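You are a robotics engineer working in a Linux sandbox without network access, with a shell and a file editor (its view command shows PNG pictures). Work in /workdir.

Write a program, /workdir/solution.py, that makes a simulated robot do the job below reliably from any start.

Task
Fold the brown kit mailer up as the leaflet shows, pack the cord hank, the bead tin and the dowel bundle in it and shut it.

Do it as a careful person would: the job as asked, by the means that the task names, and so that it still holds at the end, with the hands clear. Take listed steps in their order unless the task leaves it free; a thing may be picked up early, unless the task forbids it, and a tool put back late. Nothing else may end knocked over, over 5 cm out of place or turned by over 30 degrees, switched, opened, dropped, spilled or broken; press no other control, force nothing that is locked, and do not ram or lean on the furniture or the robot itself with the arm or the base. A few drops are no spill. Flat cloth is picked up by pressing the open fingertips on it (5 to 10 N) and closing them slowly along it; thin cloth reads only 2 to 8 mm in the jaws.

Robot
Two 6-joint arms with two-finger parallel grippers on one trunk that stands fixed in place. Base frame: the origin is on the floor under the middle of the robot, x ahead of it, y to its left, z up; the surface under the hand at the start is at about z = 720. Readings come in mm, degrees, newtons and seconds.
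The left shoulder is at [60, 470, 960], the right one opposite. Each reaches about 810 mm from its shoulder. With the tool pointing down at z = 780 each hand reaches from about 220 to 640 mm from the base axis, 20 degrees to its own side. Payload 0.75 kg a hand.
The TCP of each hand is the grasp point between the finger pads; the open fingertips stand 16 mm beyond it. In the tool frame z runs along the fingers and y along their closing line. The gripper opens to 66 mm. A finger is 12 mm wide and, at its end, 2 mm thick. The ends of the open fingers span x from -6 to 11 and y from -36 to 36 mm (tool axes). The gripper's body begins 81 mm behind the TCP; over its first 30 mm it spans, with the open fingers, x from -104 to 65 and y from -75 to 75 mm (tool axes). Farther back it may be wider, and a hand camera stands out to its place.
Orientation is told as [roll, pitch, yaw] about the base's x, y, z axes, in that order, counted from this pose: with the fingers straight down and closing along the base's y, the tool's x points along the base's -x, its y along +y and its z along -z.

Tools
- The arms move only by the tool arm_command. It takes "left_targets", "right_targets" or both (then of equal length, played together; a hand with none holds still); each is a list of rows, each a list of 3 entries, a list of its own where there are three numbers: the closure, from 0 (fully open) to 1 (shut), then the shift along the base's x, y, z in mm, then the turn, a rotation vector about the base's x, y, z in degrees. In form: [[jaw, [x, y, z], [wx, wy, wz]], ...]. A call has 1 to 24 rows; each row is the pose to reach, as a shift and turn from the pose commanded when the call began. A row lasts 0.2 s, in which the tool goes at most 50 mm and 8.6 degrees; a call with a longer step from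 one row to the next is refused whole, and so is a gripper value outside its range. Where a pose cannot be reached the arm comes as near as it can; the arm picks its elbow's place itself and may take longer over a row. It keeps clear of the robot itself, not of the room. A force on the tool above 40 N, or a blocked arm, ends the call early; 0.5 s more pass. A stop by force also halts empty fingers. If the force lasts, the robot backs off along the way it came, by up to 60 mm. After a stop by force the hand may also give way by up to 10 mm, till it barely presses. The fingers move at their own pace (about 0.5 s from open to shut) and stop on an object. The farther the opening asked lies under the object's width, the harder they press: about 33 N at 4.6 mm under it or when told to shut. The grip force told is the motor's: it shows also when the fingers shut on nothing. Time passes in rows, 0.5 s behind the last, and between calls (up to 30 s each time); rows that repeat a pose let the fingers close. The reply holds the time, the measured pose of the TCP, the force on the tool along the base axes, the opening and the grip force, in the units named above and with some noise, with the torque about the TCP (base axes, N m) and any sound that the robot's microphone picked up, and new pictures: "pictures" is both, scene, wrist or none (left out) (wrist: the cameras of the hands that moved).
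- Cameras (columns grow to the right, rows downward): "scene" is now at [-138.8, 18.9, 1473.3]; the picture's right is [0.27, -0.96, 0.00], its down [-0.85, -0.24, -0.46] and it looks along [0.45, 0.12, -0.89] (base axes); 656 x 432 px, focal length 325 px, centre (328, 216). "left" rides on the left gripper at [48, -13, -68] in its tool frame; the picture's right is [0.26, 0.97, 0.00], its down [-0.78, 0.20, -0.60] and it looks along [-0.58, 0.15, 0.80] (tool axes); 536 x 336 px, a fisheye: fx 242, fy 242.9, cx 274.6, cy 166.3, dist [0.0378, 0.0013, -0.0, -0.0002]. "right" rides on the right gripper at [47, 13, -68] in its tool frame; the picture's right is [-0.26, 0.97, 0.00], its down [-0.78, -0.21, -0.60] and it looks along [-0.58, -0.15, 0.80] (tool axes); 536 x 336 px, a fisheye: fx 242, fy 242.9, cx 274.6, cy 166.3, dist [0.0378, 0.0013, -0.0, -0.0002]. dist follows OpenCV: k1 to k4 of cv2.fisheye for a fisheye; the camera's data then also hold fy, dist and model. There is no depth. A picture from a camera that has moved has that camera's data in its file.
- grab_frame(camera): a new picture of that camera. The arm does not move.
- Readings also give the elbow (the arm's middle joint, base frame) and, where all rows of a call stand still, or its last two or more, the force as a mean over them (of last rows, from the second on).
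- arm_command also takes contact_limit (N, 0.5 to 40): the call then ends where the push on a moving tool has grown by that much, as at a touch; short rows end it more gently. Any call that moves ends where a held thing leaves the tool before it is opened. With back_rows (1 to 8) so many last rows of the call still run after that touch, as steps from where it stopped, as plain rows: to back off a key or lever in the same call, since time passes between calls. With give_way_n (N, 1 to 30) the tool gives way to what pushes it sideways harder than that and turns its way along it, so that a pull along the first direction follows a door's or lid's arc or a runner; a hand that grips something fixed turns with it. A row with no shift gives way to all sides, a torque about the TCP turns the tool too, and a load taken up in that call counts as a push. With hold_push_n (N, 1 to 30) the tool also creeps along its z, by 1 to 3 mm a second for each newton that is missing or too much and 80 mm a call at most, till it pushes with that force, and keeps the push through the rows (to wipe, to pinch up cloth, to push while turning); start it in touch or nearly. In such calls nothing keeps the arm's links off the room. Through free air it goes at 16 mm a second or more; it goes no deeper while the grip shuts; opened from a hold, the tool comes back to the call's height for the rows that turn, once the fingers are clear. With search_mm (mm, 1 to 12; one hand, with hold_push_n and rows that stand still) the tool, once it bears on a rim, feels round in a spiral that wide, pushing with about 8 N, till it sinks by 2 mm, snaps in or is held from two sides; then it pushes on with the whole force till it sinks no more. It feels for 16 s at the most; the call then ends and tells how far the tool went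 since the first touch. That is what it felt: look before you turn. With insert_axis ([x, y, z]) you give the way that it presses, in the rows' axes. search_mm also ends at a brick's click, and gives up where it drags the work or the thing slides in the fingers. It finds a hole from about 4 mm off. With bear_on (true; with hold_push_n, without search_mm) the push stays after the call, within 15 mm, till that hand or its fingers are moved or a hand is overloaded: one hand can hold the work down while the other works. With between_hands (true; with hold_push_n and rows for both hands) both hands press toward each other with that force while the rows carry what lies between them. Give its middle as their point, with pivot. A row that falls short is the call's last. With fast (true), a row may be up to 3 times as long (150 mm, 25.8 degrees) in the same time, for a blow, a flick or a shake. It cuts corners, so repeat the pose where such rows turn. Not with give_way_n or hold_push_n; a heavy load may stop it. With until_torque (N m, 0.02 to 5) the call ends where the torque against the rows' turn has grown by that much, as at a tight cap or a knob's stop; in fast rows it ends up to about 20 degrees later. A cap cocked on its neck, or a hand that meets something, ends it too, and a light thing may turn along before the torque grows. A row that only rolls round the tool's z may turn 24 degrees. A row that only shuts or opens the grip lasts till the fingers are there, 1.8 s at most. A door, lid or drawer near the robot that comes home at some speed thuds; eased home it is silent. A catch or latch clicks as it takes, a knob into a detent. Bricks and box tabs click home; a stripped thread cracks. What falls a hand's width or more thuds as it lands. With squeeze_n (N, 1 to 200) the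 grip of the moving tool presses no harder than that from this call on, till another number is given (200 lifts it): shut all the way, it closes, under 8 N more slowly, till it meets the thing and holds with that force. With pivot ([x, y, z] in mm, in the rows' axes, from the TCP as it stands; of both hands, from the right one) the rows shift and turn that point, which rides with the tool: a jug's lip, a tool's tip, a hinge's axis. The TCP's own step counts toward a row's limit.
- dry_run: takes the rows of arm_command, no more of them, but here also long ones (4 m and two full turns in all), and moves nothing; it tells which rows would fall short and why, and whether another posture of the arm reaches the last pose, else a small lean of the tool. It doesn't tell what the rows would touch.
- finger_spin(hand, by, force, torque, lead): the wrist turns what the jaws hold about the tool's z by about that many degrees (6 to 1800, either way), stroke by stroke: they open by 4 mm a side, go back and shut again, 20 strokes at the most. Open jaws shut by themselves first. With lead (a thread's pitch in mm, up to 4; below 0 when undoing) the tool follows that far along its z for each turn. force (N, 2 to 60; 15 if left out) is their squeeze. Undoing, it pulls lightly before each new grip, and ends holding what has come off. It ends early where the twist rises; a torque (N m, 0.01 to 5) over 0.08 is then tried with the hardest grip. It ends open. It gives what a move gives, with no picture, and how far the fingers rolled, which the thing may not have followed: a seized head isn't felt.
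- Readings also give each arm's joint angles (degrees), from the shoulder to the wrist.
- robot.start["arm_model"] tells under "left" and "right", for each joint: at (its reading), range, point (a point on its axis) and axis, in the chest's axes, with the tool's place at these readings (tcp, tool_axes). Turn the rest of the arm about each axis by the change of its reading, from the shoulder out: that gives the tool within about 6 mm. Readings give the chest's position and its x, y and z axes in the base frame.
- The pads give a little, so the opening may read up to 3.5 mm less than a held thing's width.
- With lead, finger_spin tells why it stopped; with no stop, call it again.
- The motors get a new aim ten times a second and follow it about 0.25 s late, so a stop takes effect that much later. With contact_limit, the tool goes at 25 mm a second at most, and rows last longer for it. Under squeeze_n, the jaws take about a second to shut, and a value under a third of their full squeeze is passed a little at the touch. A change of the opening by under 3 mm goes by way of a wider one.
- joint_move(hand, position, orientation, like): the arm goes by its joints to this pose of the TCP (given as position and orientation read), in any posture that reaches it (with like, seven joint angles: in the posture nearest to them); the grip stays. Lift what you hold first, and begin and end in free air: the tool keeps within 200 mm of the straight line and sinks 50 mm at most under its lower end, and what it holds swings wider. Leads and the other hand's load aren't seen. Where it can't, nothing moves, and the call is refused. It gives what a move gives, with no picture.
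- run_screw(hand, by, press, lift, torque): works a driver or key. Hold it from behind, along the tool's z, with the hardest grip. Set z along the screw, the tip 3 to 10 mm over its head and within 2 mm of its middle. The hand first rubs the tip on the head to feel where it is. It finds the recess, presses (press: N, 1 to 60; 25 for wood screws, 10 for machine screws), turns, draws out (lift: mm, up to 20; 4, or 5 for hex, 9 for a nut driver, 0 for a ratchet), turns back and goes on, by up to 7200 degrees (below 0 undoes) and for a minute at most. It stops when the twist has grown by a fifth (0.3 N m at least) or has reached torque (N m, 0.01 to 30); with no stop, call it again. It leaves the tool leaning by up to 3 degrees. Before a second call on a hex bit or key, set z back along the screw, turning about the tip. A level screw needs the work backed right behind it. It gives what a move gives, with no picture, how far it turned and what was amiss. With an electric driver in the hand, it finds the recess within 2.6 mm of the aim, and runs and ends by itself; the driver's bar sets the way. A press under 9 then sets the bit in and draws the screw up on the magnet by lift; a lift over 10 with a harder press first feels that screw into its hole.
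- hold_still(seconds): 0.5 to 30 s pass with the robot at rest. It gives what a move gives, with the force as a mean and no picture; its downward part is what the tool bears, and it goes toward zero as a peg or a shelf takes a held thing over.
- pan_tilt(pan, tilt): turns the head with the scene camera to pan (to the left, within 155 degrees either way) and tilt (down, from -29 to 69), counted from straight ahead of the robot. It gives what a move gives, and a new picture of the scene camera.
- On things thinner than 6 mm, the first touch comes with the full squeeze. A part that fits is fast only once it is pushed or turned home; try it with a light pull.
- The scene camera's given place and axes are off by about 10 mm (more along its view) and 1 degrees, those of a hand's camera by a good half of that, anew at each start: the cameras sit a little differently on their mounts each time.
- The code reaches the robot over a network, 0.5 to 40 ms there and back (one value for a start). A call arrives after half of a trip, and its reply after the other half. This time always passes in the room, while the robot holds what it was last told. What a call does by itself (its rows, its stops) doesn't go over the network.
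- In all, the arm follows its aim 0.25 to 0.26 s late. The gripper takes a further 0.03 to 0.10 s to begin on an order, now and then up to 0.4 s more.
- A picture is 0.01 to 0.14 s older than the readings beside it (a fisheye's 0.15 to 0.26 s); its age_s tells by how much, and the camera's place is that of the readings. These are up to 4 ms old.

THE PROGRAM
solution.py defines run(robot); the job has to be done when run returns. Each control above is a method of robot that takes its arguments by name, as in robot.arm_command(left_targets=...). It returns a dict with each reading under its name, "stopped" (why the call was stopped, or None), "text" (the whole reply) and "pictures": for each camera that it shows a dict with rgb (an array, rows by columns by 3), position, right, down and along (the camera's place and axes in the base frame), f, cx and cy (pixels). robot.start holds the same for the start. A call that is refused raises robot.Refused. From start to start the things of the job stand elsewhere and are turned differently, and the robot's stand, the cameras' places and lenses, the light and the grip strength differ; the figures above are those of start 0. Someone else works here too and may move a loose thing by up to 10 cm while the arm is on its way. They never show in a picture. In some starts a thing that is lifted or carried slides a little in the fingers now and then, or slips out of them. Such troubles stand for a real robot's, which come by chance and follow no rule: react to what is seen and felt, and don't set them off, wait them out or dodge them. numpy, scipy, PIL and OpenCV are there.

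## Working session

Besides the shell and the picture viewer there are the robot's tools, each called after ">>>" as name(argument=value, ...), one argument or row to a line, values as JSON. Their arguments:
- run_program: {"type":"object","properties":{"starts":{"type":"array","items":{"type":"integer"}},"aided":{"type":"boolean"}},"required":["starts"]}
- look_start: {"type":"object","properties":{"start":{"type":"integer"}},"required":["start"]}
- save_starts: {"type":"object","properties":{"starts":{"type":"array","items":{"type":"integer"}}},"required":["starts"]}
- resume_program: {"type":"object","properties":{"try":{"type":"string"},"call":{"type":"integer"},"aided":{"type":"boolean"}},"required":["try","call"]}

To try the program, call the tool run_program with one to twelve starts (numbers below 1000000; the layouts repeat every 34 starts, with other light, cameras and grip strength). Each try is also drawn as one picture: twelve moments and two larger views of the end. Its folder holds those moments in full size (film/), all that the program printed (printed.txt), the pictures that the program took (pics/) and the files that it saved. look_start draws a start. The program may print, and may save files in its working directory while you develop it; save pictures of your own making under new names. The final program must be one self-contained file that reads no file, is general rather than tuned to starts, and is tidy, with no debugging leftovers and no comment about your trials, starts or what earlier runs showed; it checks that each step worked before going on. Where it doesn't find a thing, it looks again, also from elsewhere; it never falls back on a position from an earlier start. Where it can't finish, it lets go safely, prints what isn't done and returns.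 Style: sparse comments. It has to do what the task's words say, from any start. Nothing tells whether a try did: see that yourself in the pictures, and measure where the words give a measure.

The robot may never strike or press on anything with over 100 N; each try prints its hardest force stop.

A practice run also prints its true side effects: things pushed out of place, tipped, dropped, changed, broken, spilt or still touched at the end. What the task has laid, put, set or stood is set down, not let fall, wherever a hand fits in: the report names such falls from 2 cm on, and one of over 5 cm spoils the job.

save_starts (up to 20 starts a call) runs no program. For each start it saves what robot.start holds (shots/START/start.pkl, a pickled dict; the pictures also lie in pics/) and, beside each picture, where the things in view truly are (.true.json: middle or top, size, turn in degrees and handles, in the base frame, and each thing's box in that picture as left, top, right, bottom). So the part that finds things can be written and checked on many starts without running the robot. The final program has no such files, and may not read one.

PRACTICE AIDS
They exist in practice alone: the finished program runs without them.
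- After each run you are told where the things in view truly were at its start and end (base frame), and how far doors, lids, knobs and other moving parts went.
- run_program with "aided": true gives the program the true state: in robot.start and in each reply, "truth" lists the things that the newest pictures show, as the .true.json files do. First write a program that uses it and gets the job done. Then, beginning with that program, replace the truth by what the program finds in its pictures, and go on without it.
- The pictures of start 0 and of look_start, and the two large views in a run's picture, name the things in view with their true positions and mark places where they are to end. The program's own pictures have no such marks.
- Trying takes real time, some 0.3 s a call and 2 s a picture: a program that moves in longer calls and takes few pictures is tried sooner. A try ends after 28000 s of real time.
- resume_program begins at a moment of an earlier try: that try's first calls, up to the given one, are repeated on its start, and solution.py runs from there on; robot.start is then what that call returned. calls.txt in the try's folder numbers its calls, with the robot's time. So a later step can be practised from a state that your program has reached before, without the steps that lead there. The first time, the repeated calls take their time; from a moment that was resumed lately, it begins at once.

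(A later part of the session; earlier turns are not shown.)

View /workdir/tmp/sheet0.jpg

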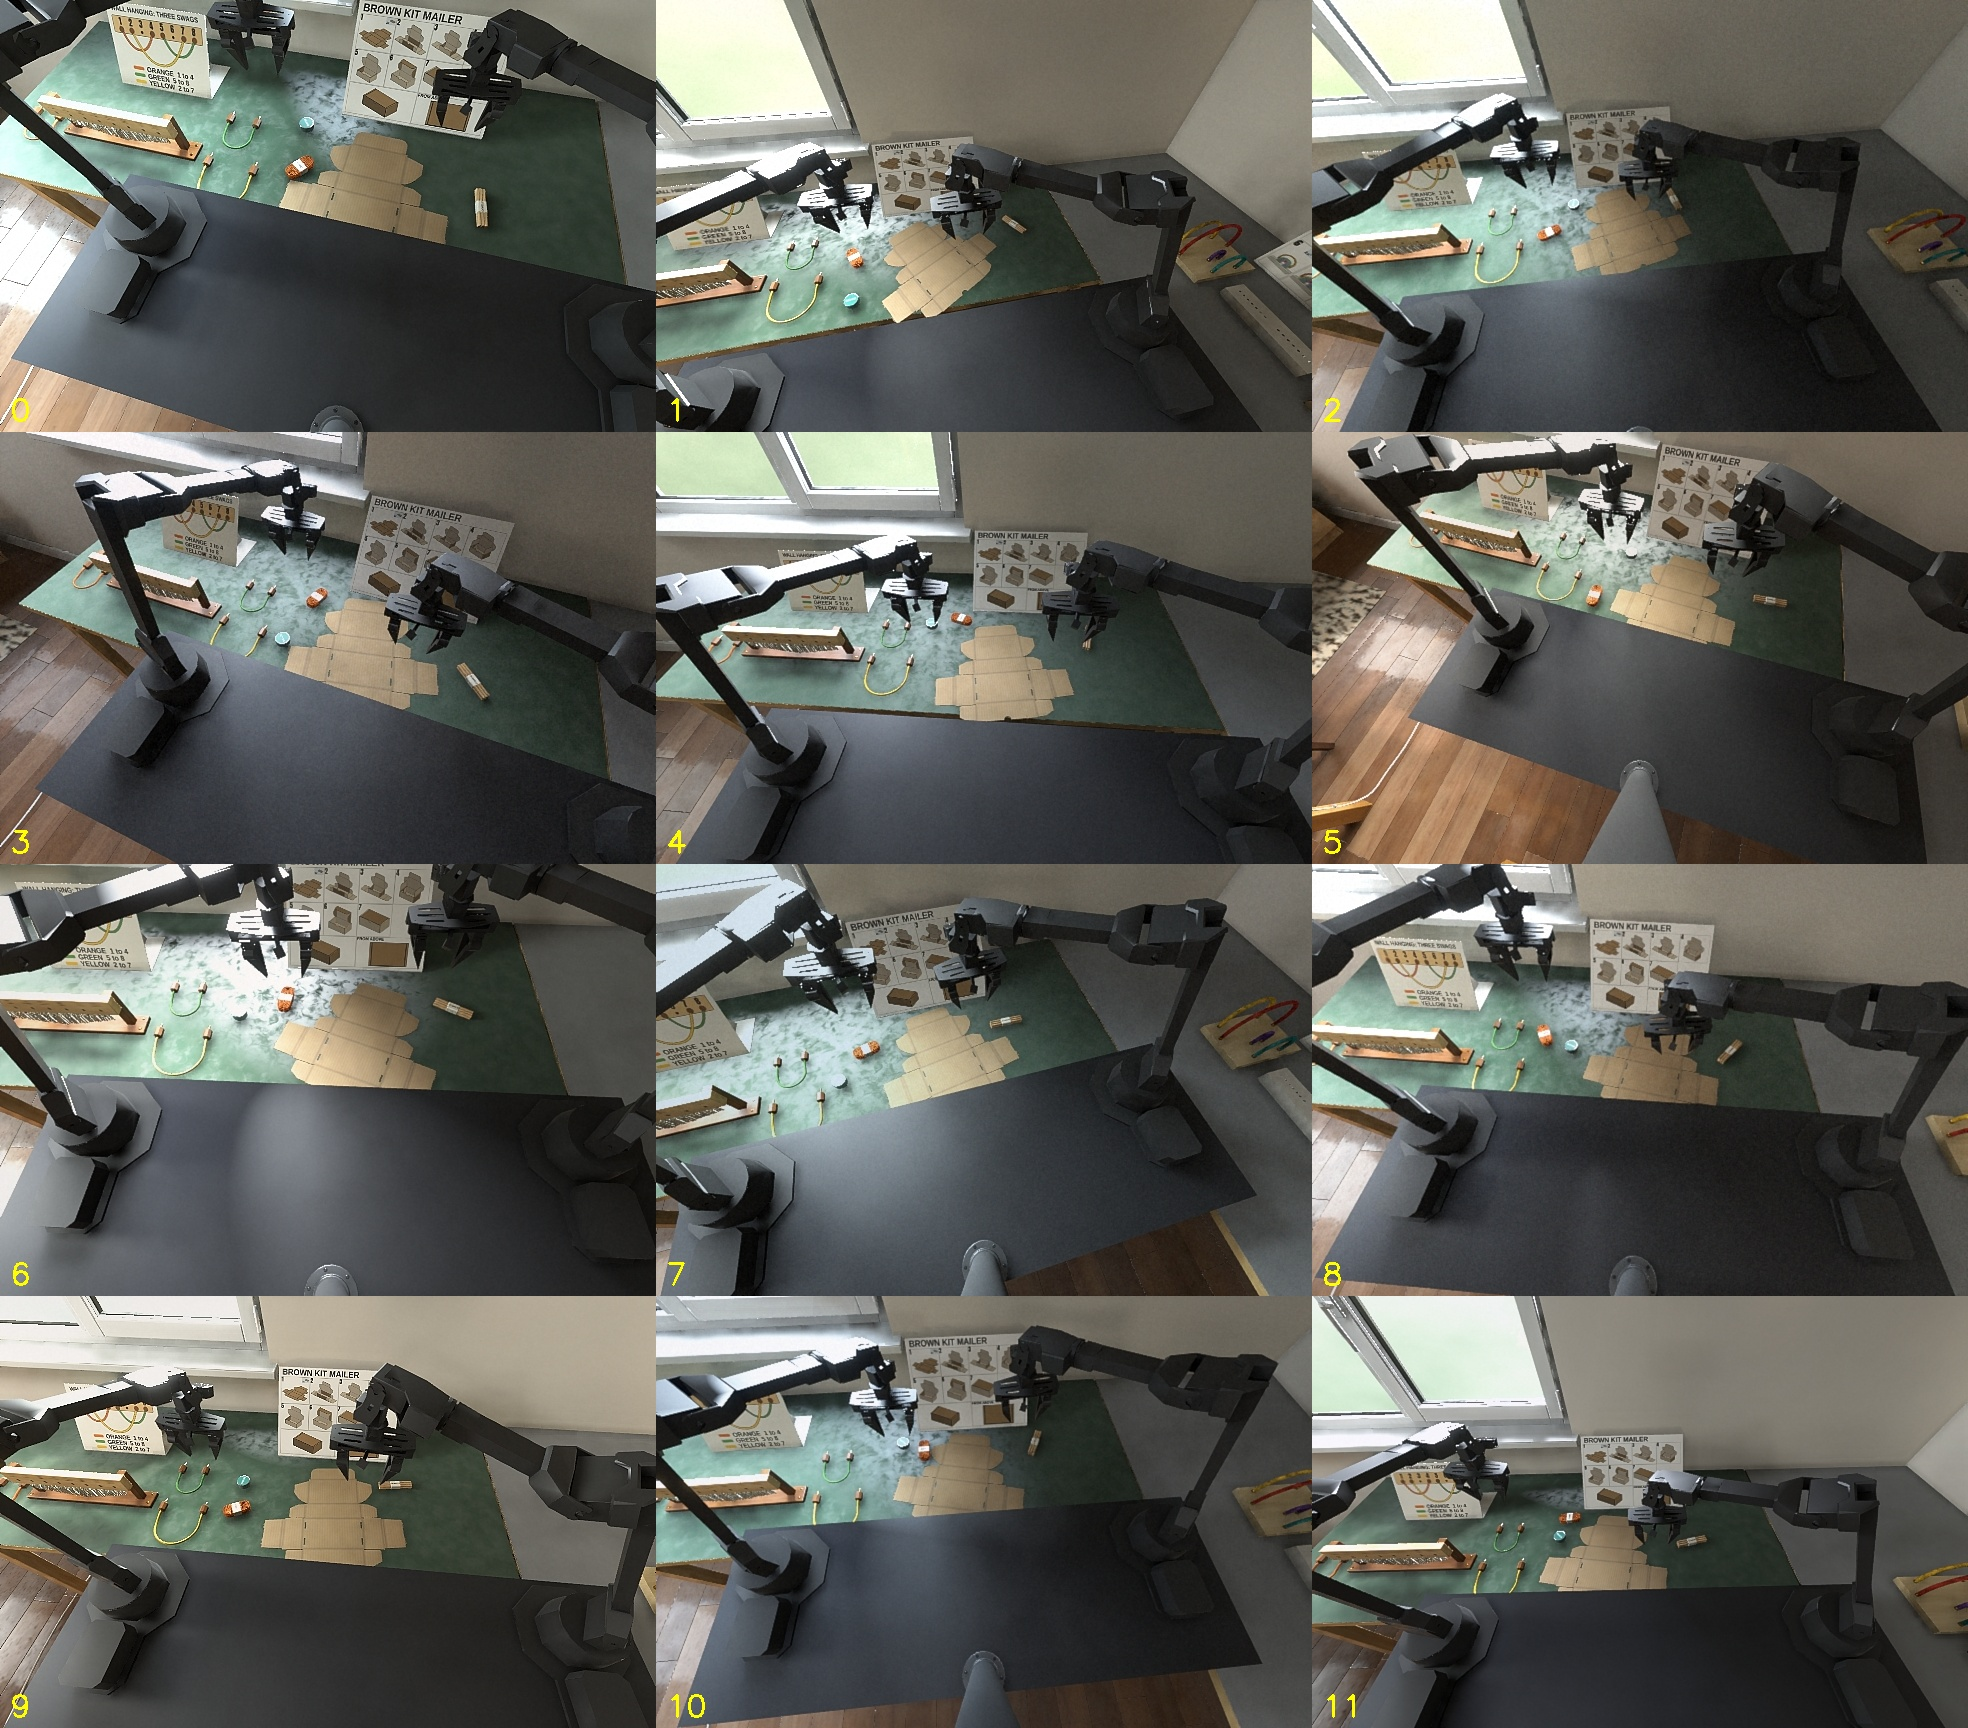

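View /workdir/tmp/sheet1.jpg

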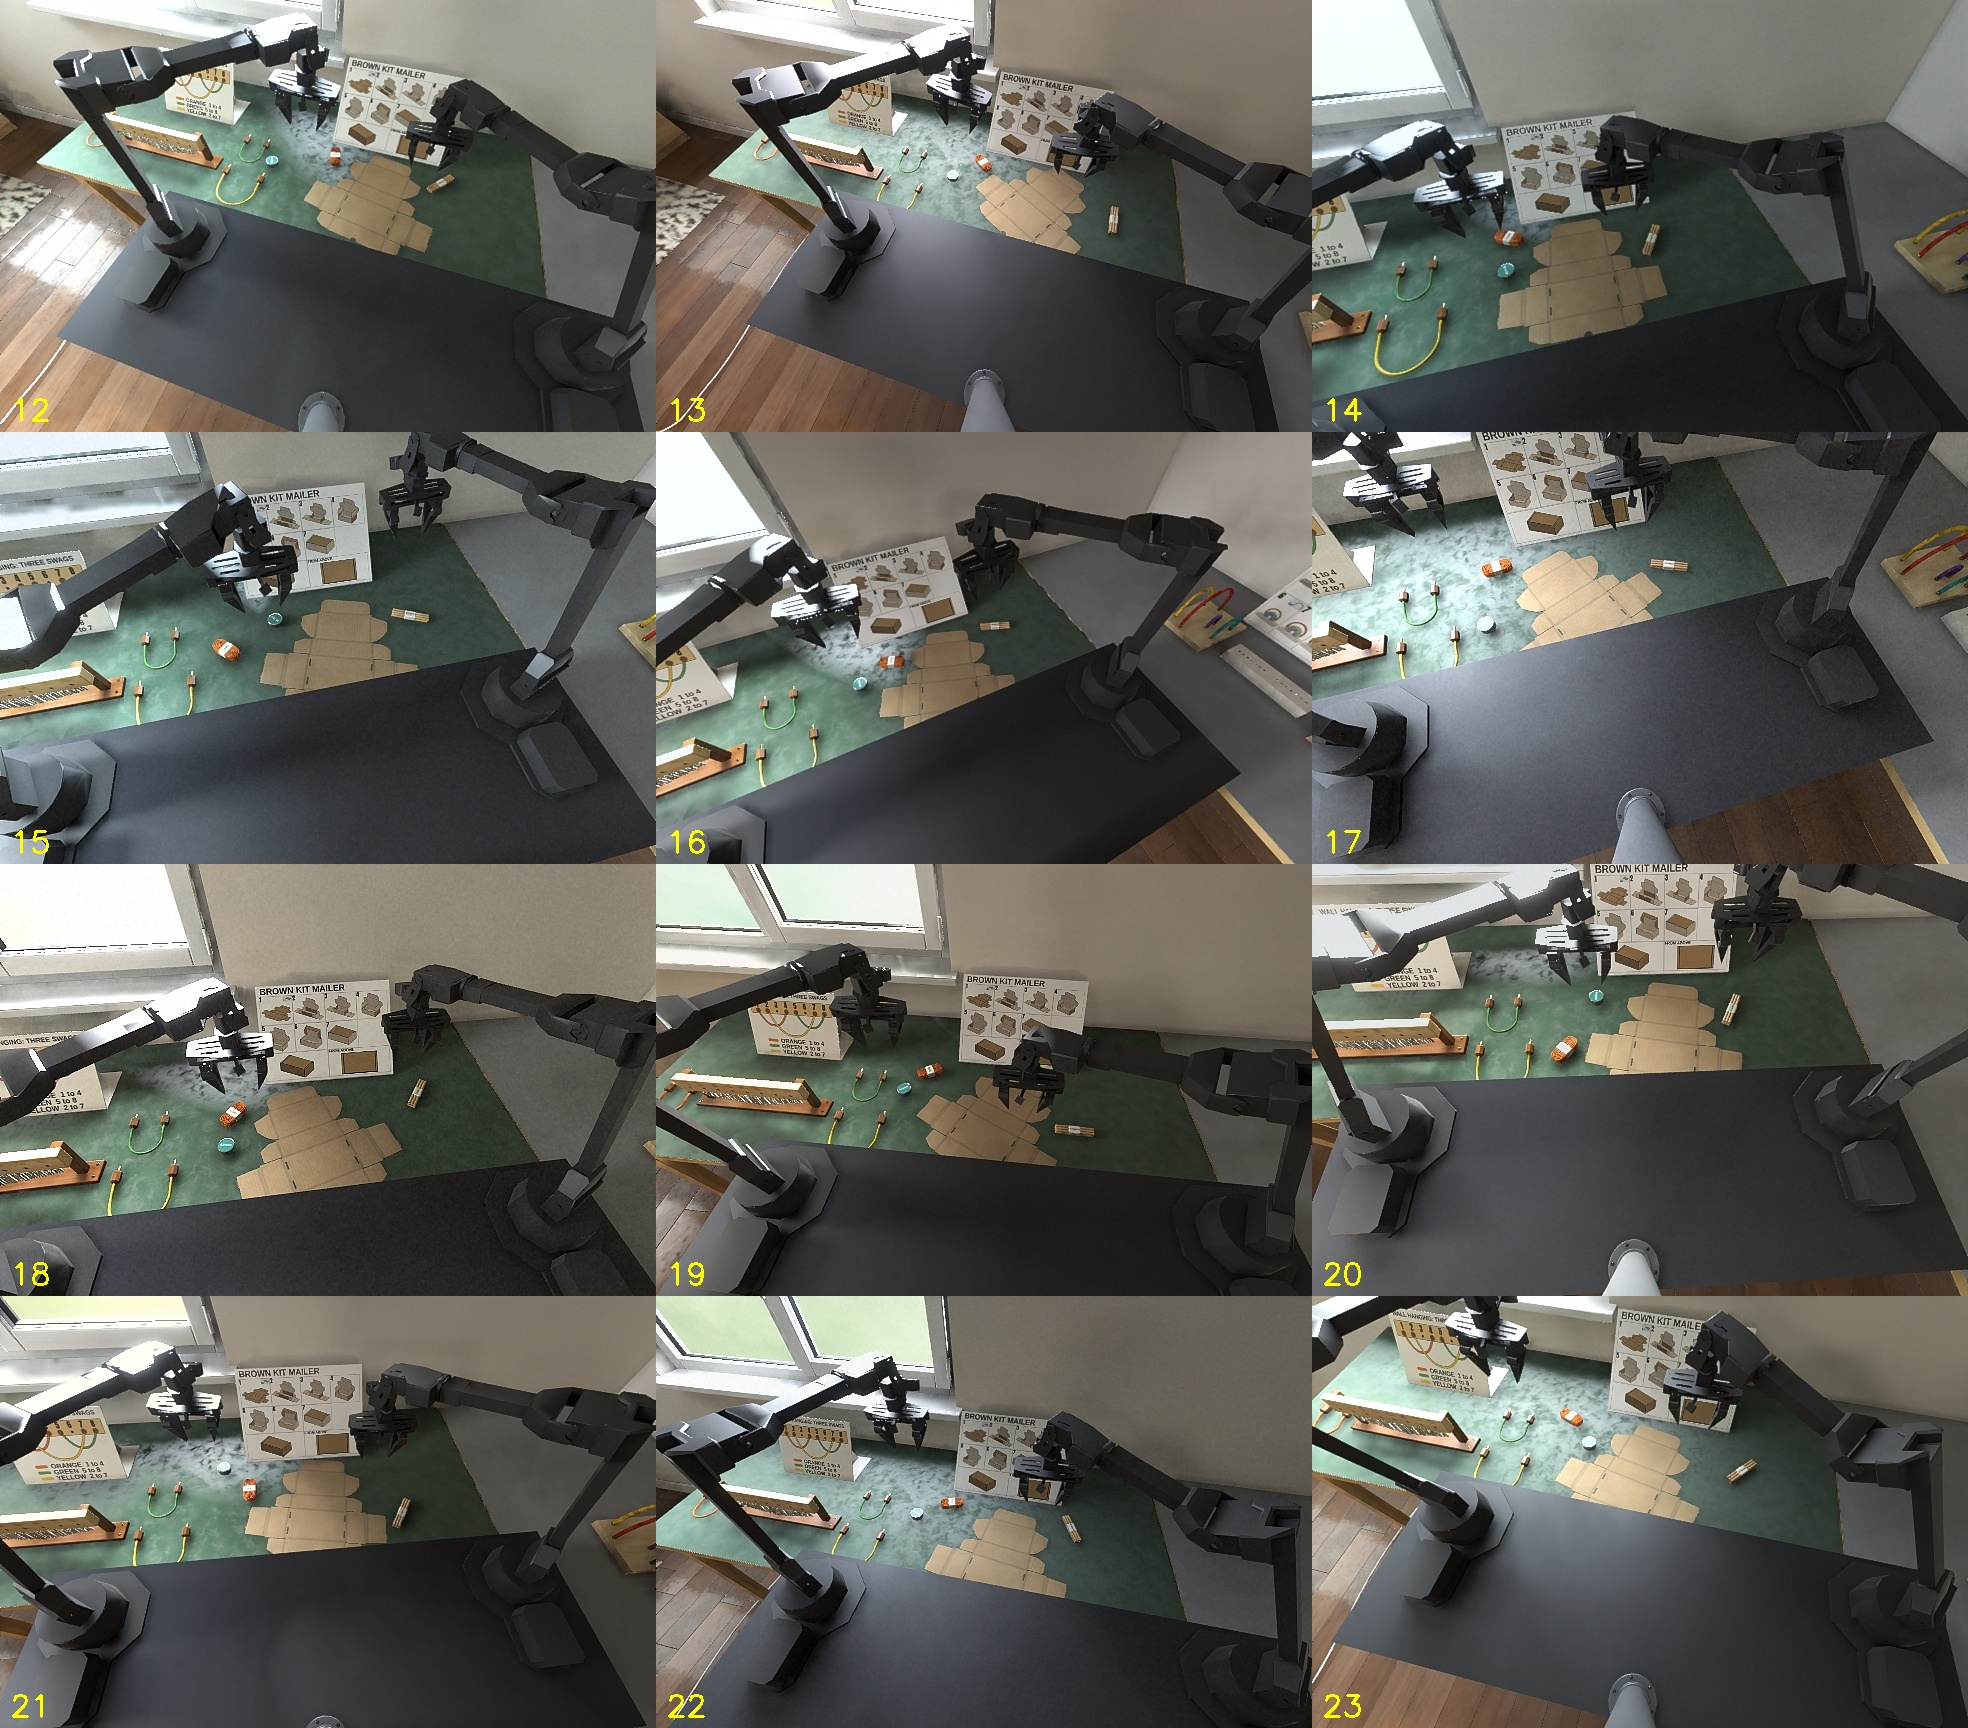

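```bash
cd /workdir; cat > tmp/parts.py <<'E'
import json,numpy as np
from collections import defaultdict
A=defaultdict(list)
for s in range(34):
    th={}
    for c in ['scene','left','right']:
        for t in json.load(open(f'shots/{s}/pics/000_{c}.true.json'))['things']:
            th[t['name']]=t
    m=th['brown kit mailer']
    c=np.array(m['centre']); 
    ax=None
    a=np.radians(m['yaw']+90)
    R=np.array([[np.cos(a),np.sin(a),0],[-np.sin(a),np.cos(a),0],[0,0,1]])
    for n,t in th.items():
        if 'mailer ' in n:
            for k in ['centre','pivot','top']:
                if k in t: A[n,k].append(R@(np.array(t[k])-c))
            if 'handles' in t: A[n,'h'].append(R@(np.array(t['handles'][0])-c))
            if 'axis' in t: A[n,'axis'].append(R@(np.array(t['axis'])))
            if 'now' in t: A[n,'now'].append([t['now']]+t['shut_open'])
for k in sorted(A): print(k,len(A[k]),np.round(np.mean(A[k],0),1),np.round(np.std(A[k],0),1))
E
python3 tmp/parts.py
```

```text
('brown kit mailer back wall', 'axis') 23 [-0. -1.  0.] [0. 0. 0.]
('brown kit mailer back wall', 'centre') 23 [83.2  0.   0. ] [0.6 0.5 0. ]
('brown kit mailer back wall', 'now') 23 [ 0. 90.  0.] [0. 0. 0.]
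('brown kit mailer back wall', 'pivot') 23 [54. -0.  0.] [0.4 0.4 0. ]
('brown kit mailer front wall', 'axis') 16 [-0.  1.  0.] [0. 0. 0.]
('brown kit mailer front wall', 'centre') 16 [-82.8  -0.1   0. ] [0.4 0.6 0. ]
('brown kit mailer front wall', 'now') 16 [ 0. 90.  0.] [0. 0. 0.]
('brown kit mailer front wall', 'pivot') 16 [-54.1  -0.1   0. ] [0.6 0.5 0. ]
('brown kit mailer inside', 'top') 34 [4.  0.1 2. ] [0.3 0.4 0. ]
('brown kit mailer left back ear', 'axis') 21 [ 1. -0.  0.] [0. 0. 0.]
('brown kit mailer left back ear', 'centre') 21 [ 81.7 113.7   0. ] [0.7 0.6 0. ]
('brown kit mailer left back ear', 'h') 21 [ 77.8 132.    0. ] [0.9 0.6 0. ]
('brown kit mailer left back ear', 'now') 21 [ 0. 90.  0.] [0. 0. 0.]
('brown kit mailer left back ear', 'pivot') 21 [83.7 90.   0. ] [0.7 0.7 0. ]
('brown kit mailer left front ear', 'axis') 12 [ 1. -0.  0.] [0. 0. 0.]
('brown kit mailer left front ear', 'centre') 12 [-81.5 113.8   0. ] [0.6 0.6 0. ]
('brown kit mailer left front ear', 'h') 12 [-77.5 132.    0. ] [0.8 0.5 0. ]
('brown kit mailer left front ear', 'now') 12 [ 0. 90.  0.] [0. 0. 0.]
('brown kit mailer left front ear', 'pivot') 12 [-83.5  90.1   0. ] [0.4 0.5 0. ]
('brown kit mailer left inner wall', 'axis') 24 [1. 0. 0.] [0. 0. 0.]
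('brown kit mailer left inner wall', 'centre') 24 [1.000e-01 1.867e+02 0.000e+00] [1.1 0.3 0. ]
('brown kit mailer left inner wall', 'h') 24 [  0.  207.4   0. ] [1.2 0.4 0. ]
('brown kit mailer left inner wall', 'now') 24 [ 0. 90.  0.] [0. 0. 0.]
('brown kit mailer left inner wall', 'pivot') 24 [1.000e-01 1.581e+02 0.000e+00] [1.  0.4 0. ]
('brown kit mailer left lid wing', 'axis') 14 [1. 0. 0.] [0. 0. 0.]
('brown kit mailer left lid wing', 'centre') 14 [165.  103.5   0. ] [0.6 1.1 0. ]
('brown kit mailer left lid wing', 'h') 14 [176.  123.2   0. ] [0.7 0.9 0. ]
('brown kit mailer left lid wing', 'now') 14 [ 0. 90.  0.] [0. 0. 0.]
('brown kit mailer left lid wing', 'pivot') 14 [162.7  82.1   0. ] [0.6 1.1 0. ]
('brown kit mailer left outer wall', 'axis') 21 [1. 0. 0.] [0. 0. 0.]
('brown kit mailer left outer wall', 'centre') 21 [  0.  122.5   0. ] [0.8 0.5 0. ]
('brown kit mailer left outer wall', 'now') 21 [ 0. 90.  0.] [0. 0. 0.]
('brown kit mailer left outer wall', 'pivot') 21 [-0.  93.3  0. ] [0.7 0.4 0. ]
('brown kit mailer left wall top', 'axis') 21 [1. 0. 0.] [0. 0. 0.]
('brown kit mailer left wall top', 'centre') 21 [-1.00e-01  1.55e+02  0.00e+00] [0.9 0.4 0. ]
('brown kit mailer left wall top', 'now') 21 [ 0. 90.  0.] [0. 0. 0.]
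('brown kit mailer left wall top', 'pivot') 21 [  0.  151.3   0. ] [1.1 0.3 0. ]
('brown kit mailer lid', 'axis') 16 [-0. -1.  0.] [0. 0. 0.]
('brown kit mailer lid', 'centre') 16 [ 1.645e+02 -1.000e-01  0.000e+00] [0.4 1.  0. ]
('brown kit mailer lid', 'now') 16 [ 0. 90.  0.] [0. 0. 0.]
('brown kit mailer lid', 'pivot') 16 [112.   -0.2   0. ] [0.4 0.8 0. ]
('brown kit mailer right back ear', 'axis') 29 [-1.  0.  0.] [0. 0. 0.]
('brown kit mailer right back ear', 'centre') 29 [  81.8 -113.6    0. ] [0.7 0.7 0. ]
('brown kit mailer right back ear', 'h') 29 [  77.8 -132.1    0. ] [0.8 0.6 0. ]
('brown kit mailer right back ear', 'now') 29 [ 0. 90.  0.] [0. 0. 0.]
('brown kit mailer right back ear', 'pivot') 29 [ 83.8 -90.    0. ] [0.5 0.6 0. ]
('brown kit mailer right front ear', 'axis') 25 [-1. -0.  0.] [0. 0. 0.]
('brown kit mailer right front ear', 'centre') 25 [ -81.5 -113.7    0. ] [0.8 0.5 0. ]
('brown kit mailer right front ear', 'h') 25 [ -77.6 -131.8    0. ] [0.8 0.5 0. ]
('brown kit mailer right front ear', 'now') 25 [ 0. 90.  0.] [0. 0. 0.]
('brown kit mailer right front ear', 'pivot') 25 [-83.6 -90.    0. ] [0.6 0.6 0. ]
('brown kit mailer right inner wall', 'axis') 28 [-1.  0.  0.] [0. 0. 0.]
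('brown kit mailer right inner wall', 'centre') 28 [   0.  -186.6    0. ] [1.  0.4 0. ]
('brown kit mailer right inner wall', 'h') 28 [ 1.000e-01 -2.074e+02  0.000e+00] [1.  0.4 0. ]
('brown kit mailer right inner wall', 'now') 28 [ 0. 90.  0.] [0. 0. 0.]
('brown kit mailer right inner wall', 'pivot') 28 [   0.  -158.1    0. ] [0.9 0.4 0. ]
('brown kit mailer right lid wing', 'axis') 21 [-1.  0.  0.] [0. 0. 0.]
('brown kit mailer right lid wing', 'centre') 21 [ 165.  -103.3    0. ] [0.6 1.1 0. ]
('brown kit mailer right lid wing', 'h') 21 [ 175.9 -123.2    0. ] [0.7 1.  0. ]
('brown kit mailer right lid wing', 'now') 21 [ 0. 90.  0.] [0. 0. 0.]
('brown kit mailer right lid wing', 'pivot') 21 [162.8 -82.1   0. ] [0.6 1.1 0. ]
('brown kit mailer right outer wall', 'axis') 31 [-1.  0.  0.] [0. 0. 0.]
('brown kit mailer right outer wall', 'centre') 31 [ 1.000e-01 -1.225e+02  0.000e+00] [0.7 0.4 0. ]
('brown kit mailer right outer wall', 'now') 31 [ 0. 90.  0.] [0. 0. 0.]
('brown kit mailer right outer wall', 'pivot') 31 [ -0.1 -93.2   0. ] [0.6 0.4 0. ]
('brown kit mailer right wall top', 'axis') 29 [-1.  0.  0.] [0. 0. 0.]
('brown kit mailer right wall top', 'centre') 29 [  -0. -155.    0.] [1.  0.4 0. ]
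('brown kit mailer right wall top', 'now') 29 [ 0. 90.  0.] [0. 0. 0.]
('brown kit mailer right wall top', 'pivot') 29 [  -0.  -151.2    0. ] [0.9 0.3 0. ]
('brown kit mailer tuck flap', 'axis') 6 [ 0. -1.  0.] [0. 0. 0.]
('brown kit mailer tuck flap', 'centre') 6 [242.4   0.4   0. ] [0.3 1.2 0. ]
('brown kit mailer tuck flap', 'h') 6 [2.598e+02 1.000e-01 0.000e+00] [0.4 1.4 0. ]
('brown kit mailer tuck flap', 'now') 6 [ 0. 90.  0.] [0. 0. 0.]
('brown kit mailer tuck flap', 'pivot') 6 [2.167e+02 1.000e-01 0.000e+00] [0.4 1.3 0. ]
```

```bash
cd /workdir; cat > solution.py <<'E'
import numpy as np, cv2, pickle
from scipy.spatial.transform import Rotation as Rot
R0=np.diag([-1.,1,-1])
def rpy(o): return Rot.from_euler('xyz',o,degrees=True).as_matrix()@R0
class H:
    def __init__(s,robot):
        s.r=robot; s.last=robot.start
        s.p={h:np.array(robot.start[h+'_position'],float) for h in('left','right')}
        s.R={h:rpy(robot.start[h+'_orientation']) for h in('left','right')}
        s.j={'left':0,'right':0}
    def go(s,h,p,o,jaw=None,pictures='none',**kw):
        p=np.array(p,float); R=rpy(o)
        if jaw is not None: s.j[h]=jaw
        d=p-s.p[h]; w=Rot.from_matrix(R@s.R[h].T).as_rotvec(degrees=True)
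        n=int(max(1,np.ceil(np.linalg.norm(d)/35),np.ceil(np.linalg.norm(w)/7)))
        rows=[[s.j[h],(d*k/n).tolist(),(w*k/n).tolist()] for k in range(1,n+1)]
        rows+= [rows[-1]]*2
        r=s.r.arm_command(**{h+'_targets':rows},pictures=pictures,**kw)
        s.p[h]=p; s.R[h]=R
        print(h,p,o,'->',r[h+'_position'],r[h+'_orientation'],r[h+'_contact_force'],r[h+'_joint angles'],r['stopped'])
        return r
def run(robot):
    h=H(robot)
    print([k for k in dir(robot) if not k.startswith('_')])
    h.go('left',[350,350,1000],[0,0,0])
    r=h.go('right',[520,-20,900],[0,-25,10],pictures='wrist')
    print(r['text'])
    r=h.go('right',[560,30,880],[0,-30,10],pictures='wrist')
    r=h.go('right',[560,-70,880],[0,-30,10],pictures='wrist')
    r=h.go('right',[560,-30,810],[0,-25,10],pictures='wrist')
    r=h.go('right',[400,0,900],[0,30,10],pictures='wrist')
    r=h.go('right',[300,0,900],[0,30,10],pictures='wrist')
    r=h.go('right',[300,0,800],[0,30,10],pictures='wrist')
    r=h.go('right',[300,-110,780],[0,30,10],pictures='wrist')
    r=h.go('right',[470,-40,800],[0,30,10],pictures='wrist')
    r=h.go('right',[350,-350,950],[0,0,0],pictures='both')
    print(r['text'])
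    print(r['truth'])
E
```

```text
(no output)
```

>>> run_program(
  starts=[4],
  aided=true,
)

```text
start 4: the program ran to its end; ended at 20 s after 11 calls; force stops 0; side effects: none; picture: runs/003_start4/film.png
truly, at the start (base frame, mm): brown kit mailer middle [348.0, -2.0, 721.0], turned -82.0 degrees; cord hank middle [635.0, 168.0, 730.0], turned 73.0 degrees; brown kit mailer inside top [352.0, -1.0, 723.0], turned -82.0 degrees; bead tin middle [604.0, 278.0, 730.0], turned 96.0 degrees; dowel bundle middle [568.0, -299.0, 728.0], turned 166.0 degrees; brown kit mailer left inner wall middle [320.0, 183.0, 721.0], turned to 0.0 degrees (shut 90.0, open 0.0); yellow cord peg middle [427.0, 317.0, 730.0], turned -90.0 degrees; brown kit mailer left wall top middle [325.0, 152.0, 721.0], turned to 0.0 degrees (shut 90.0, open 0.0); brown kit mailer left back ear middle [412.0, 123.0, 721.0], turned to 0.0 degrees (shut 90.0, open 0.0); brown kit mailer left outer wall middle [330.0, 120.0, 721.0], turned to -0.0 degrees (shut 90.0, open 0.0); brown kit mailer right front ear middle [284.0, -126.0, 721.0], turned to -0.0 degrees (shut 90.0, open 0.0); brown kit mailer right outer wall middle [366.0, -123.0, 721.0], turned to -0.0 degrees (shut 90.0, open 0.0); brown kit mailer right wall top middle [371.0, -155.0, 721.0], turned to 0.0 degrees (shut 90.0, open 0.0); brown kit mailer right inner wall middle [375.0, -186.0, 721.0], turned to 0.0 degrees (shut 90.0, open 0.0); brown kit mailer left lid wing middle [496.0, 125.0, 721.0], turned to 0.0 degrees (shut 90.0, open 0.0); yellow swag cord middle [339.0, 385.0, 724.0]
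truly, at the end (base frame, mm): brown kit mailer middle [348.0, -2.0, 721.0], turned -82.0 degrees; cord hank middle [635.0, 168.0, 730.0], turned 73.0 degrees; brown kit mailer inside top [352.0, -1.0, 723.0], turned -82.0 degrees; bead tin middle [604.0, 278.0, 730.0], turned 96.0 degrees; dowel bundle middle [568.0, -299.0, 728.0], turned 166.0 degrees; yellow swag cord middle [339.0, 385.0, 724.0]; yellow cord peg middle [427.0, 317.0, 730.0], turned -90.0 degrees; brown kit mailer right inner wall middle [375.0, -186.0, 721.0], turned to 0.0 degrees (shut 90.0, open 0.0); yellow cord peg middle [427.0, 453.0, 730.0], turned -90.0 degrees; brown kit mailer right wall top middle [371.0, -155.0, 721.0], turned to 0.0 degrees (shut 90.0, open 0.0); brown kit mailer left inner wall middle [320.0, 183.0, 721.0], turned to 0.0 degrees (shut 90.0, open 0.0); green swag cord middle [522.0, 410.0, 725.0]; brown kit mailer left wall top middle [325.0, 152.0, 721.0], turned to 0.0 degrees (shut 90.0, open 0.0); brown kit mailer right outer wall middle [366.0, -123.0, 721.0], turned to -0.0 degrees (shut 90.0, open 0.0); brown kit mailer right front ear middle [284.0, -126.0, 721.0], turned to -0.0 degrees (shut 90.0, open 0.0); green cord peg middle [592.0, 368.0, 730.0], turned -90.0 degrees
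truly, parts that move: brown kit mailer left inner wall turns from 90 (shut) to 0 (open) degrees: 0 at the start, 0 to 0 on the way, 0 at the end; brown kit mailer left wall top turns from 90 (shut) to 0 (open) degrees: 0 at the start, 0 to 0 on the way, 0 at the end; brown kit mailer left back ear turns from 90 (shut) to 0 (open) degrees: 0 at the start, 0 to 0 on the way, 0 at the end; brown kit mailer left outer wall turns from 90 (shut) to 0 (open) degrees: -0 at the start, -0 to -0 on the way, -0 at the end; brown kit mailer right front ear turns from 90 (shut) to 0 (open) degrees: -0 at the start, -0 to -0 on the way, -0 at the end; brown kit mailer right outer wall turns from 90 (shut) to 0 (open) degrees: -0 at the start, -0 to -0 on the way, -0 at the end; brown kit mailer right wall top turns from 90 (shut) to 0 (open) degrees: 0 at the start, 0 to 0 on the way, 0 at the end; brown kit mailer right inner wall turns from 90 (shut) to 0 (open) degrees: 0 at the start, 0 to 0 on the way, 0 at the end
_z': [720.0, 740.0]}, {'name': 'brown kit mailer inside', 'top': [352.0, -1.0, 723.0], 'size': [142.0, 81.0], 'yaw': -82.0}, {'name': 'bead tin', 'centre': [604.0, 278.0, 730.0], 'size': [44.0, 44.0, 20.0], 'yaw': 96.0, 'tilt': 0, 'foot_top_z': [720.0, 740.0]}, {'name': 'dowel bundle', 'centre': [568.0, -299.0, 728.0], 'size': [110.0, 25.0, 17.0], 'yaw': 166.0, 'tilt': 0, 'foot_top_z': [720.0, 737.0]}, {'name': 'yellow swag cord', 'centre': [339.0, 385.0, 724.0], 'corners': [[404.0, 453.0, 730.0], [313.0, 432.0, 723.0], [313.0, 338.0, 723.0], [404.0, 317.0, 730.0]], 'top_z': 730.0}, {'name': 'yellow cord peg', 'centre': [427.0, 317.0, 730.0], 'size': [21.0, 21.0, 48.0], 'yaw': -90.0, 'tilt': 90, 'foot_top_z': [720.0, 741.0]}, {'name': 'brown kit mailer right inner wall',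 'centre': [375.0, -186.0, 721.0], 'handles': [[378.0, -207.0, 721.0]], 'moves': 'turns', 'axis': [-0.99, -0.15, 0.0], 'pivot': [371.0, -158.0, 721.0], 'now': 0.0, 'shut_open': [90.0, 0.0]}, {'name': 'yellow cord peg', 'centre': [427.0, 453.0, 730.0], 'size': [21.0, 21.0, 48.0], 'yaw': -90.0, 'tilt': 90, 'foot_top_z': [720.0, 741.0]}, {'name': 'brown kit mailer right wall top', 'centre': [371.0, -155.0, 721.0], 'moves': 'turns', 'axis': [-0.99, -0.15, 0.0], 'pivot': [370.0, -151.0, 721.0], 'now': 0.0, 'shut_open': [90.0, 0.0]}, {'name': 'brown kit mailer left inner wall', 'centre': [320.0, 183.0, 721.0], 'handles': [[317.0, 204.0, 721.0]], 'moves': 'turns', 'axis': [0.99, 0.15, 0.0], 'pivot': [324.0, 155.0, 721.0], 'now': 0.0, 'shut_open': [90.0, 0.0]}, {'name': 'green swag cord', 'centre': [522.0, 410.0, 725.0], 'corners': [[569.0, 452.0, 730.0], [501.0, 441.0, 723.0], [501.0, 379.0, 723.0], [569.0, 368.0, 730.0]], 'top_z': 730.0}, {'name': 'brown kit mailer left wall top', 'centre': [325.0, 152.0, 721.0], 'moves': 'turns', 'axis': [0.99, 0.15, 0.0], 'pivot': [325.0, 148.0, 721.0], 'now': 0.0, 'shut_open': [90.0, 0.0]}, {'name': 'brown kit mailer right outer wall', 'centre': [366.0, -123.0, 721.0], 'moves': 'turns', 'axis': [-0.99, -0.15, 0.0], 'pivot': [361.0, -94.0, 721.0], 'now': -0.0, 'shut_open': [90.0, 0.0]}, {'name': 'brown kit mailer right front ear', 'centre': [284.0, -126.0, 721.0], 'handles': [[290.0, -143.0, 721.0]], 'moves': 'turns', 'axis': [-0.99, -0.15, 0.0], 'pivot': [278.0, -103.0, 721.0], 'now': -0.0, 'shut_open': [90.0, 0.0]}, {'name': 'green cord peg', 'centre': [592.0, 368.0, 730.0], 'size': [21.0, 21.0, 48.0], 'yaw': -90.0, 'tilt': 90, 'foot_top_z': [720.0, 741.0]}]
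```

```bash
cd /workdir; ls -R runs/003_start4; cut -c1-400 runs/003_start4/printed.txt; cat runs/003_start4/calls.txt | cut -c1-200
```

```text
runs/003_start4:
calls.txt
film
film.png
pics
printed.txt
solution.py

runs/003_start4/film:
00_0s.png
01_0s.png
02_7s.png
03_7s.png
04_7s.png
05_13s.png
06_13s.png
07_20s.png
08_20s.png
09_20s.png
10_20s.png
11_20s.png

runs/003_start4/pics:
000_left.json
000_left.png
000_right.json
000_right.png
000_scene.json
000_scene.png
002_right.json
002_right.png
003_right.json
003_right.png
004_right.json
004_right.png
006_right.json
006_right.png
007_right.json
007_right.png
008_right.json
008_right.png
009_right.json
009_right.png
011_right.json
011_right.png
012_right.json
012_right.png
013_right.json
013_right.png
013_scene.json
013_scene.png
['Refused', 'start']
left [ 350.  350. 1000.] [0, 0, 0] -> [351.5, 349.4, 999.6] [0.1, 0.4, 0.1] [9.7, -3.5, 3.2] [22.4, -6.7, 0.0, 109.3, 0.1, 77.9, 22.5] None
right [520. -20. 900.] [0, -25, 10] -> [516.0, -21.3, 895.9] [0.1, -24.4, 10.3] [-10.5, -12.0, 0.4] [49.1, 52.4, 0.0, 41.1, -16.1, 67.9, 42.4] None
clock: 4.3
left_position: [351.3, 349.6, 999.4]
left_orientation: [0.1, 0.4, 0.1]
left_contact_force: [7.7, -3.2, 1.4]
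left_mean force: [7.64, -3.81, 2.0]
left_ft_torque: [0.16, 0.21, -0.04]
left_finger_gap: 66.0
left_grasp_force: 0.1
left_joint angles: [22.4, -6.7, 0.0, 109.4, 0.1, 77.8, 22.5]
left_elbow: [81.9, 461.0, 1264.9]
right_position: [516.0, -21.3, 895.9]
right_orientation: [0.1, -24.4, 10.3]
right_contact_force: [-10.5, -12.0, 0.4]
right_mean force: [-11.33, -12.7, -0.53]
right_ft_torque: [-0.19, 0.22, -0.08]
right_finger_gap: 66.0
right_grasp_force: 0.1
right_joint angles: [49.1, 52.4, 0.0, 41.1, -16.1, 67.9, 42.4]
right_elbow: [238.9, -262.9, 1096.2]
right joints allow a turn about the tool's z of: [130.0, -210.0]
chest position: [-0.2, -0.1, 960.0]
chest axes: [[1.0, 0.0, 0.0], [0.0, 1.0, 0.0], [0.0, 0.0, 1.0]]
head pan, tilt: [5.3, 50.8]
right [560.  30. 880.] [0, -30, 10] -> [538.0, -1.7, 888.8] [0.4, -26.8, 10.0] [-3.9, -4.8, 1.6] [49.2, 67.2, 0.0, 14.1, -16.6, 77.6, 39.6] None
right [560. -70. 880.] [0, -30, 10] -> [533.5, -103.3, 876.1] [-0.4, -25.7, 10.1] [13.1, 11.3, -2.2] [42.3, 40.3, 0.0, 67.9, -17.7, 51.2, 40.9] None
right [560. -30. 810.] [0, -25, 10] -> [532.8, -63.2, 819.5] [0.3, -21.6, 10.2] [-12.9, -12.5, 1.3] [44.5, 52.6, 0.0, 54.7, -14.3, 55.2, 40.5] None
right [400.   0. 900.] [0, 30, 10] -> [452.8, -44.6, 871.1] [0.6, 6.3, 10.1] [1.4, 0.3, 0.9] [45.8, 65.9, 0.0, 16.1, 4.3, 102.7, 36.5] None
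right [300.   0. 900.] [0, 30, 10] -> [349.5, -46.1, 858.4] [-0.6, 7.9, 10.3] [10.0, 14.3, -1.2] [53.7, 42.6, 0.0, 63.8, 5.1, 80.0, 42.2] None
right [300.   0. 800.] [0, 30, 10] -> [350.0, -45.4, 772.8] [0.4, 6.9, 10.0] [-0.6, -0.3, 4.3] [53.7, 49.0, 0.0, 69.0, 5.5, 66.9, 41.3] None
right [ 300. -110.  780.] [0, 30, 10] -> [346.2, -159.3, 744.0] [-0.2, 7.9, 9.9] [7.7, 8.6, -6.3] [45.3, 38.9, 0.0, 96.7, 5.7, 51.2, 31.5] None
right [470. -40. 800.] [0, 30, 10] -> [500.3, -94.8, 764.2] [0.5, 7.4, 9.8] [-11.3, -9.6, 1.9] [39.0, 70.8, 0.0, 26.8, 4.1, 88.6, 28.9] None
right [ 350. -350.  950.] [0, 0, 0] -> [381.0, -402.3, 919.3] [0.8, -22.7, 0.1] [8.6, 1.8, -0.7] [14.8, -11.2, 0.0, 133.9, -8.4, 35.5, 20.5] None
clock: 19.6
left_position: [350.6, 349.9, 999.6]
left_orientation: [0.0, 0.3, 0.2]
left_contact_force: [3.6, -1.8, 0.0]
left_mean force: [3.81, -1.98, 0.17]
left_ft_torque: [0.09, 0.07, 0.0]
left_finger_gap: 66.0
left_grasp_force: 0.1
left_joint angles: [22.4, -7.0, 0.0, 109.6, 0.2, 77.7, 22.5]
left_elbow: [81.1, 460.8, 1265.1]
right_position: [381.0, -402.3, 919.3]
right_orientation: [0.8, -22.7, 0.1]
right_contact_force: [8.6, 1.8, -0.7]
right_mean force: [6.76, 2.71, -0.09]
right_ft_torque: [-0.15, 0.24, 0.0]
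right_finger_gap: 66.0
right_grasp_force: 0.2
right_joint angles: [14.8, -11.2, 0.0, 133.9, -8.4, 35.5, 20.5]
right_elbow: [60.2, -470.1, 1265.8]
right joints allow a turn about the tool's z of: [150.0, -190.0]
chest position: [-0.2, -0.1, 960.0]
chest axes: [[1.0, 0.0, 0.0], [0.0, 1.0, 0.0], [0.0, 0.0, 1.0]]
head pan, tilt: [5.3, 50.8]
[{'name': 'brown kit mailer', 'centre': [348.0, -2.0, 721.0], 'size': [186.0, 108.0, 3.0], 'yaw': -82.0, 'tilt': 0, 'foot_top_z': [720.0, 723.0]}, {'name': 'cord hank', 'centre': [635.0, 168.0, 730.0], 'size': [84.0, 41.0, 20.0], 'yaw': 73.0, 'tilt': 0, 'foot_top_z': [720.0, 740.0]}, {'name': 'brown kit mailer inside', 'top': [352.0, -1.0, 723.0], 'size': [142.0, 81.0], 'yaw': -82.0}, {'name': 'be
1 1.8 s arm_command
2 4.3 s arm_command
3 5.0 s arm_command
4 6.7 s arm_command
5 8.2 s arm_command
6 9.7 s arm_command
7 11.4 s arm_command
8 12.9 s arm_command
9 14.6 s arm_command
10 16.4 s arm_command
11 19.6 s arm_command
```

View /workdir/runs/003_start4/film.png

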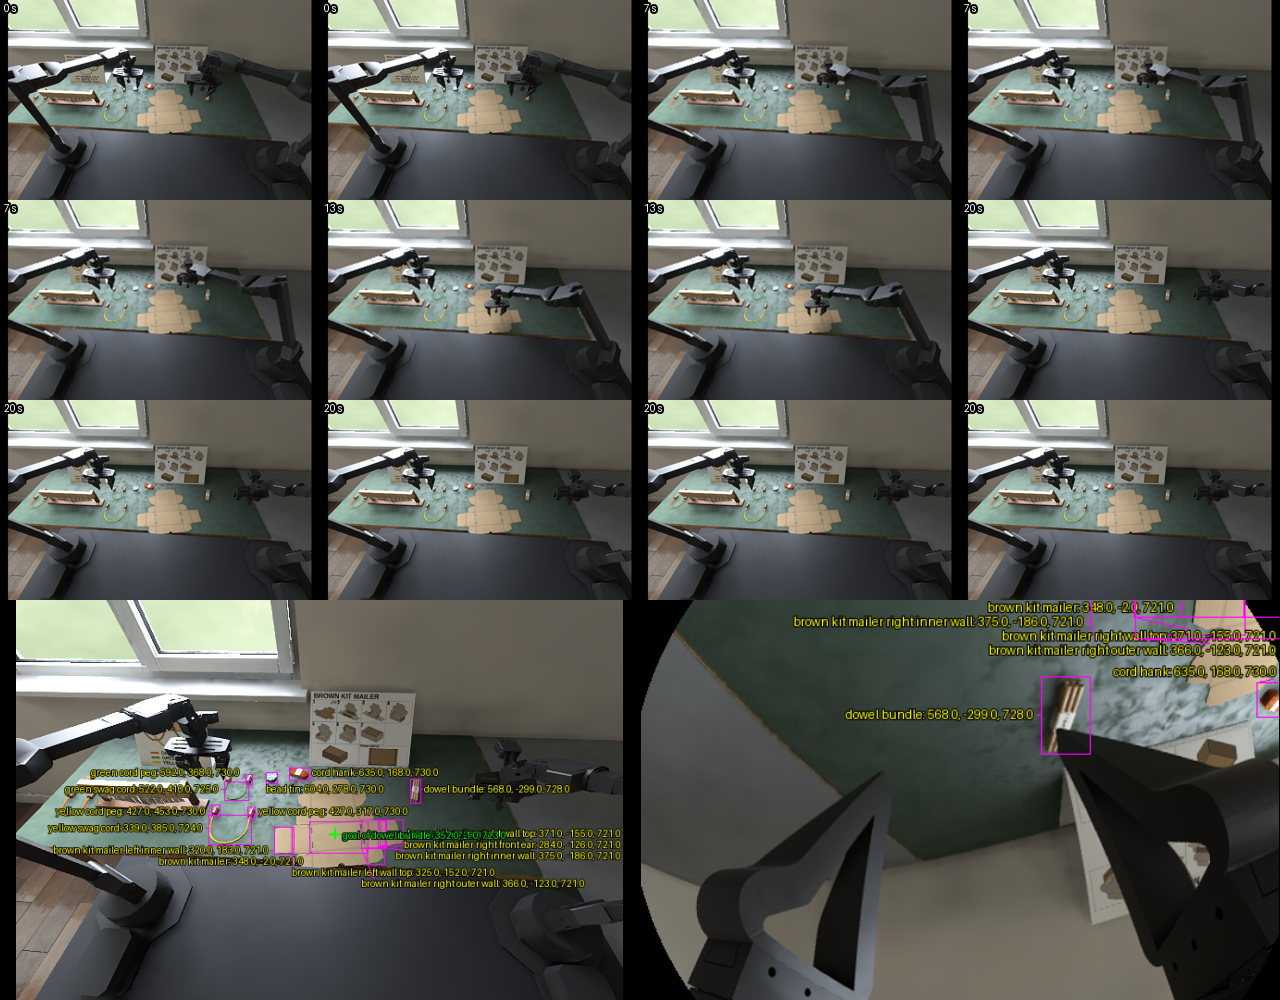

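```bash
cd /workdir; cat > tmp/und.py <<'E'
import cv2,json,numpy as np,sys
def und(path,f=500,W=1100,Hh=800):
    im=cv2.imread(path); j=json.load(open(path[:-4]+'.json'))
    K=np.array([[j['f'],0,j['cx']],[0,j['fy'],j['cy']],[0,0,1]])
    P=np.array([[f,0,W/2],[0,f,Hh/2],[0,0,1.]])
    m1,m2=cv2.fisheye.initUndistortRectifyMap(K,np.array(j['dist']),np.eye(3),P,(W,Hh),cv2.CV_32F)
    return cv2.remap(im,m1,m2,cv2.INTER_CUBIC)
if __name__=='__main__':
    ims=[cv2.resize(cv2.imread(f'runs/003_start4/pics/{k:03d}_right.png'),None,fx=1.8,fy=1.8,interpolation=cv2.INTER_CUBIC)[::-1,::-1] for k in (2,3,4,6)]
    cv2.imwrite('tmp/a.jpg',np.vstack([np.hstack(ims[:2]),np.hstack(ims[2:])]))
    ims=[cv2.resize(cv2.imread(f'runs/003_start4/pics/{k:03d}_right.png'),None,fx=1.8,fy=1.8,interpolation=cv2.INTER_CUBIC)[::-1,::-1] for k in (7,8,9,11)]
    cv2.imwrite('tmp/b.jpg',np.vstack([np.hstack(ims[:2]),np.hstack(ims[2:])]))
E
python3 tmp/und.py
```

```text
(no output)
```

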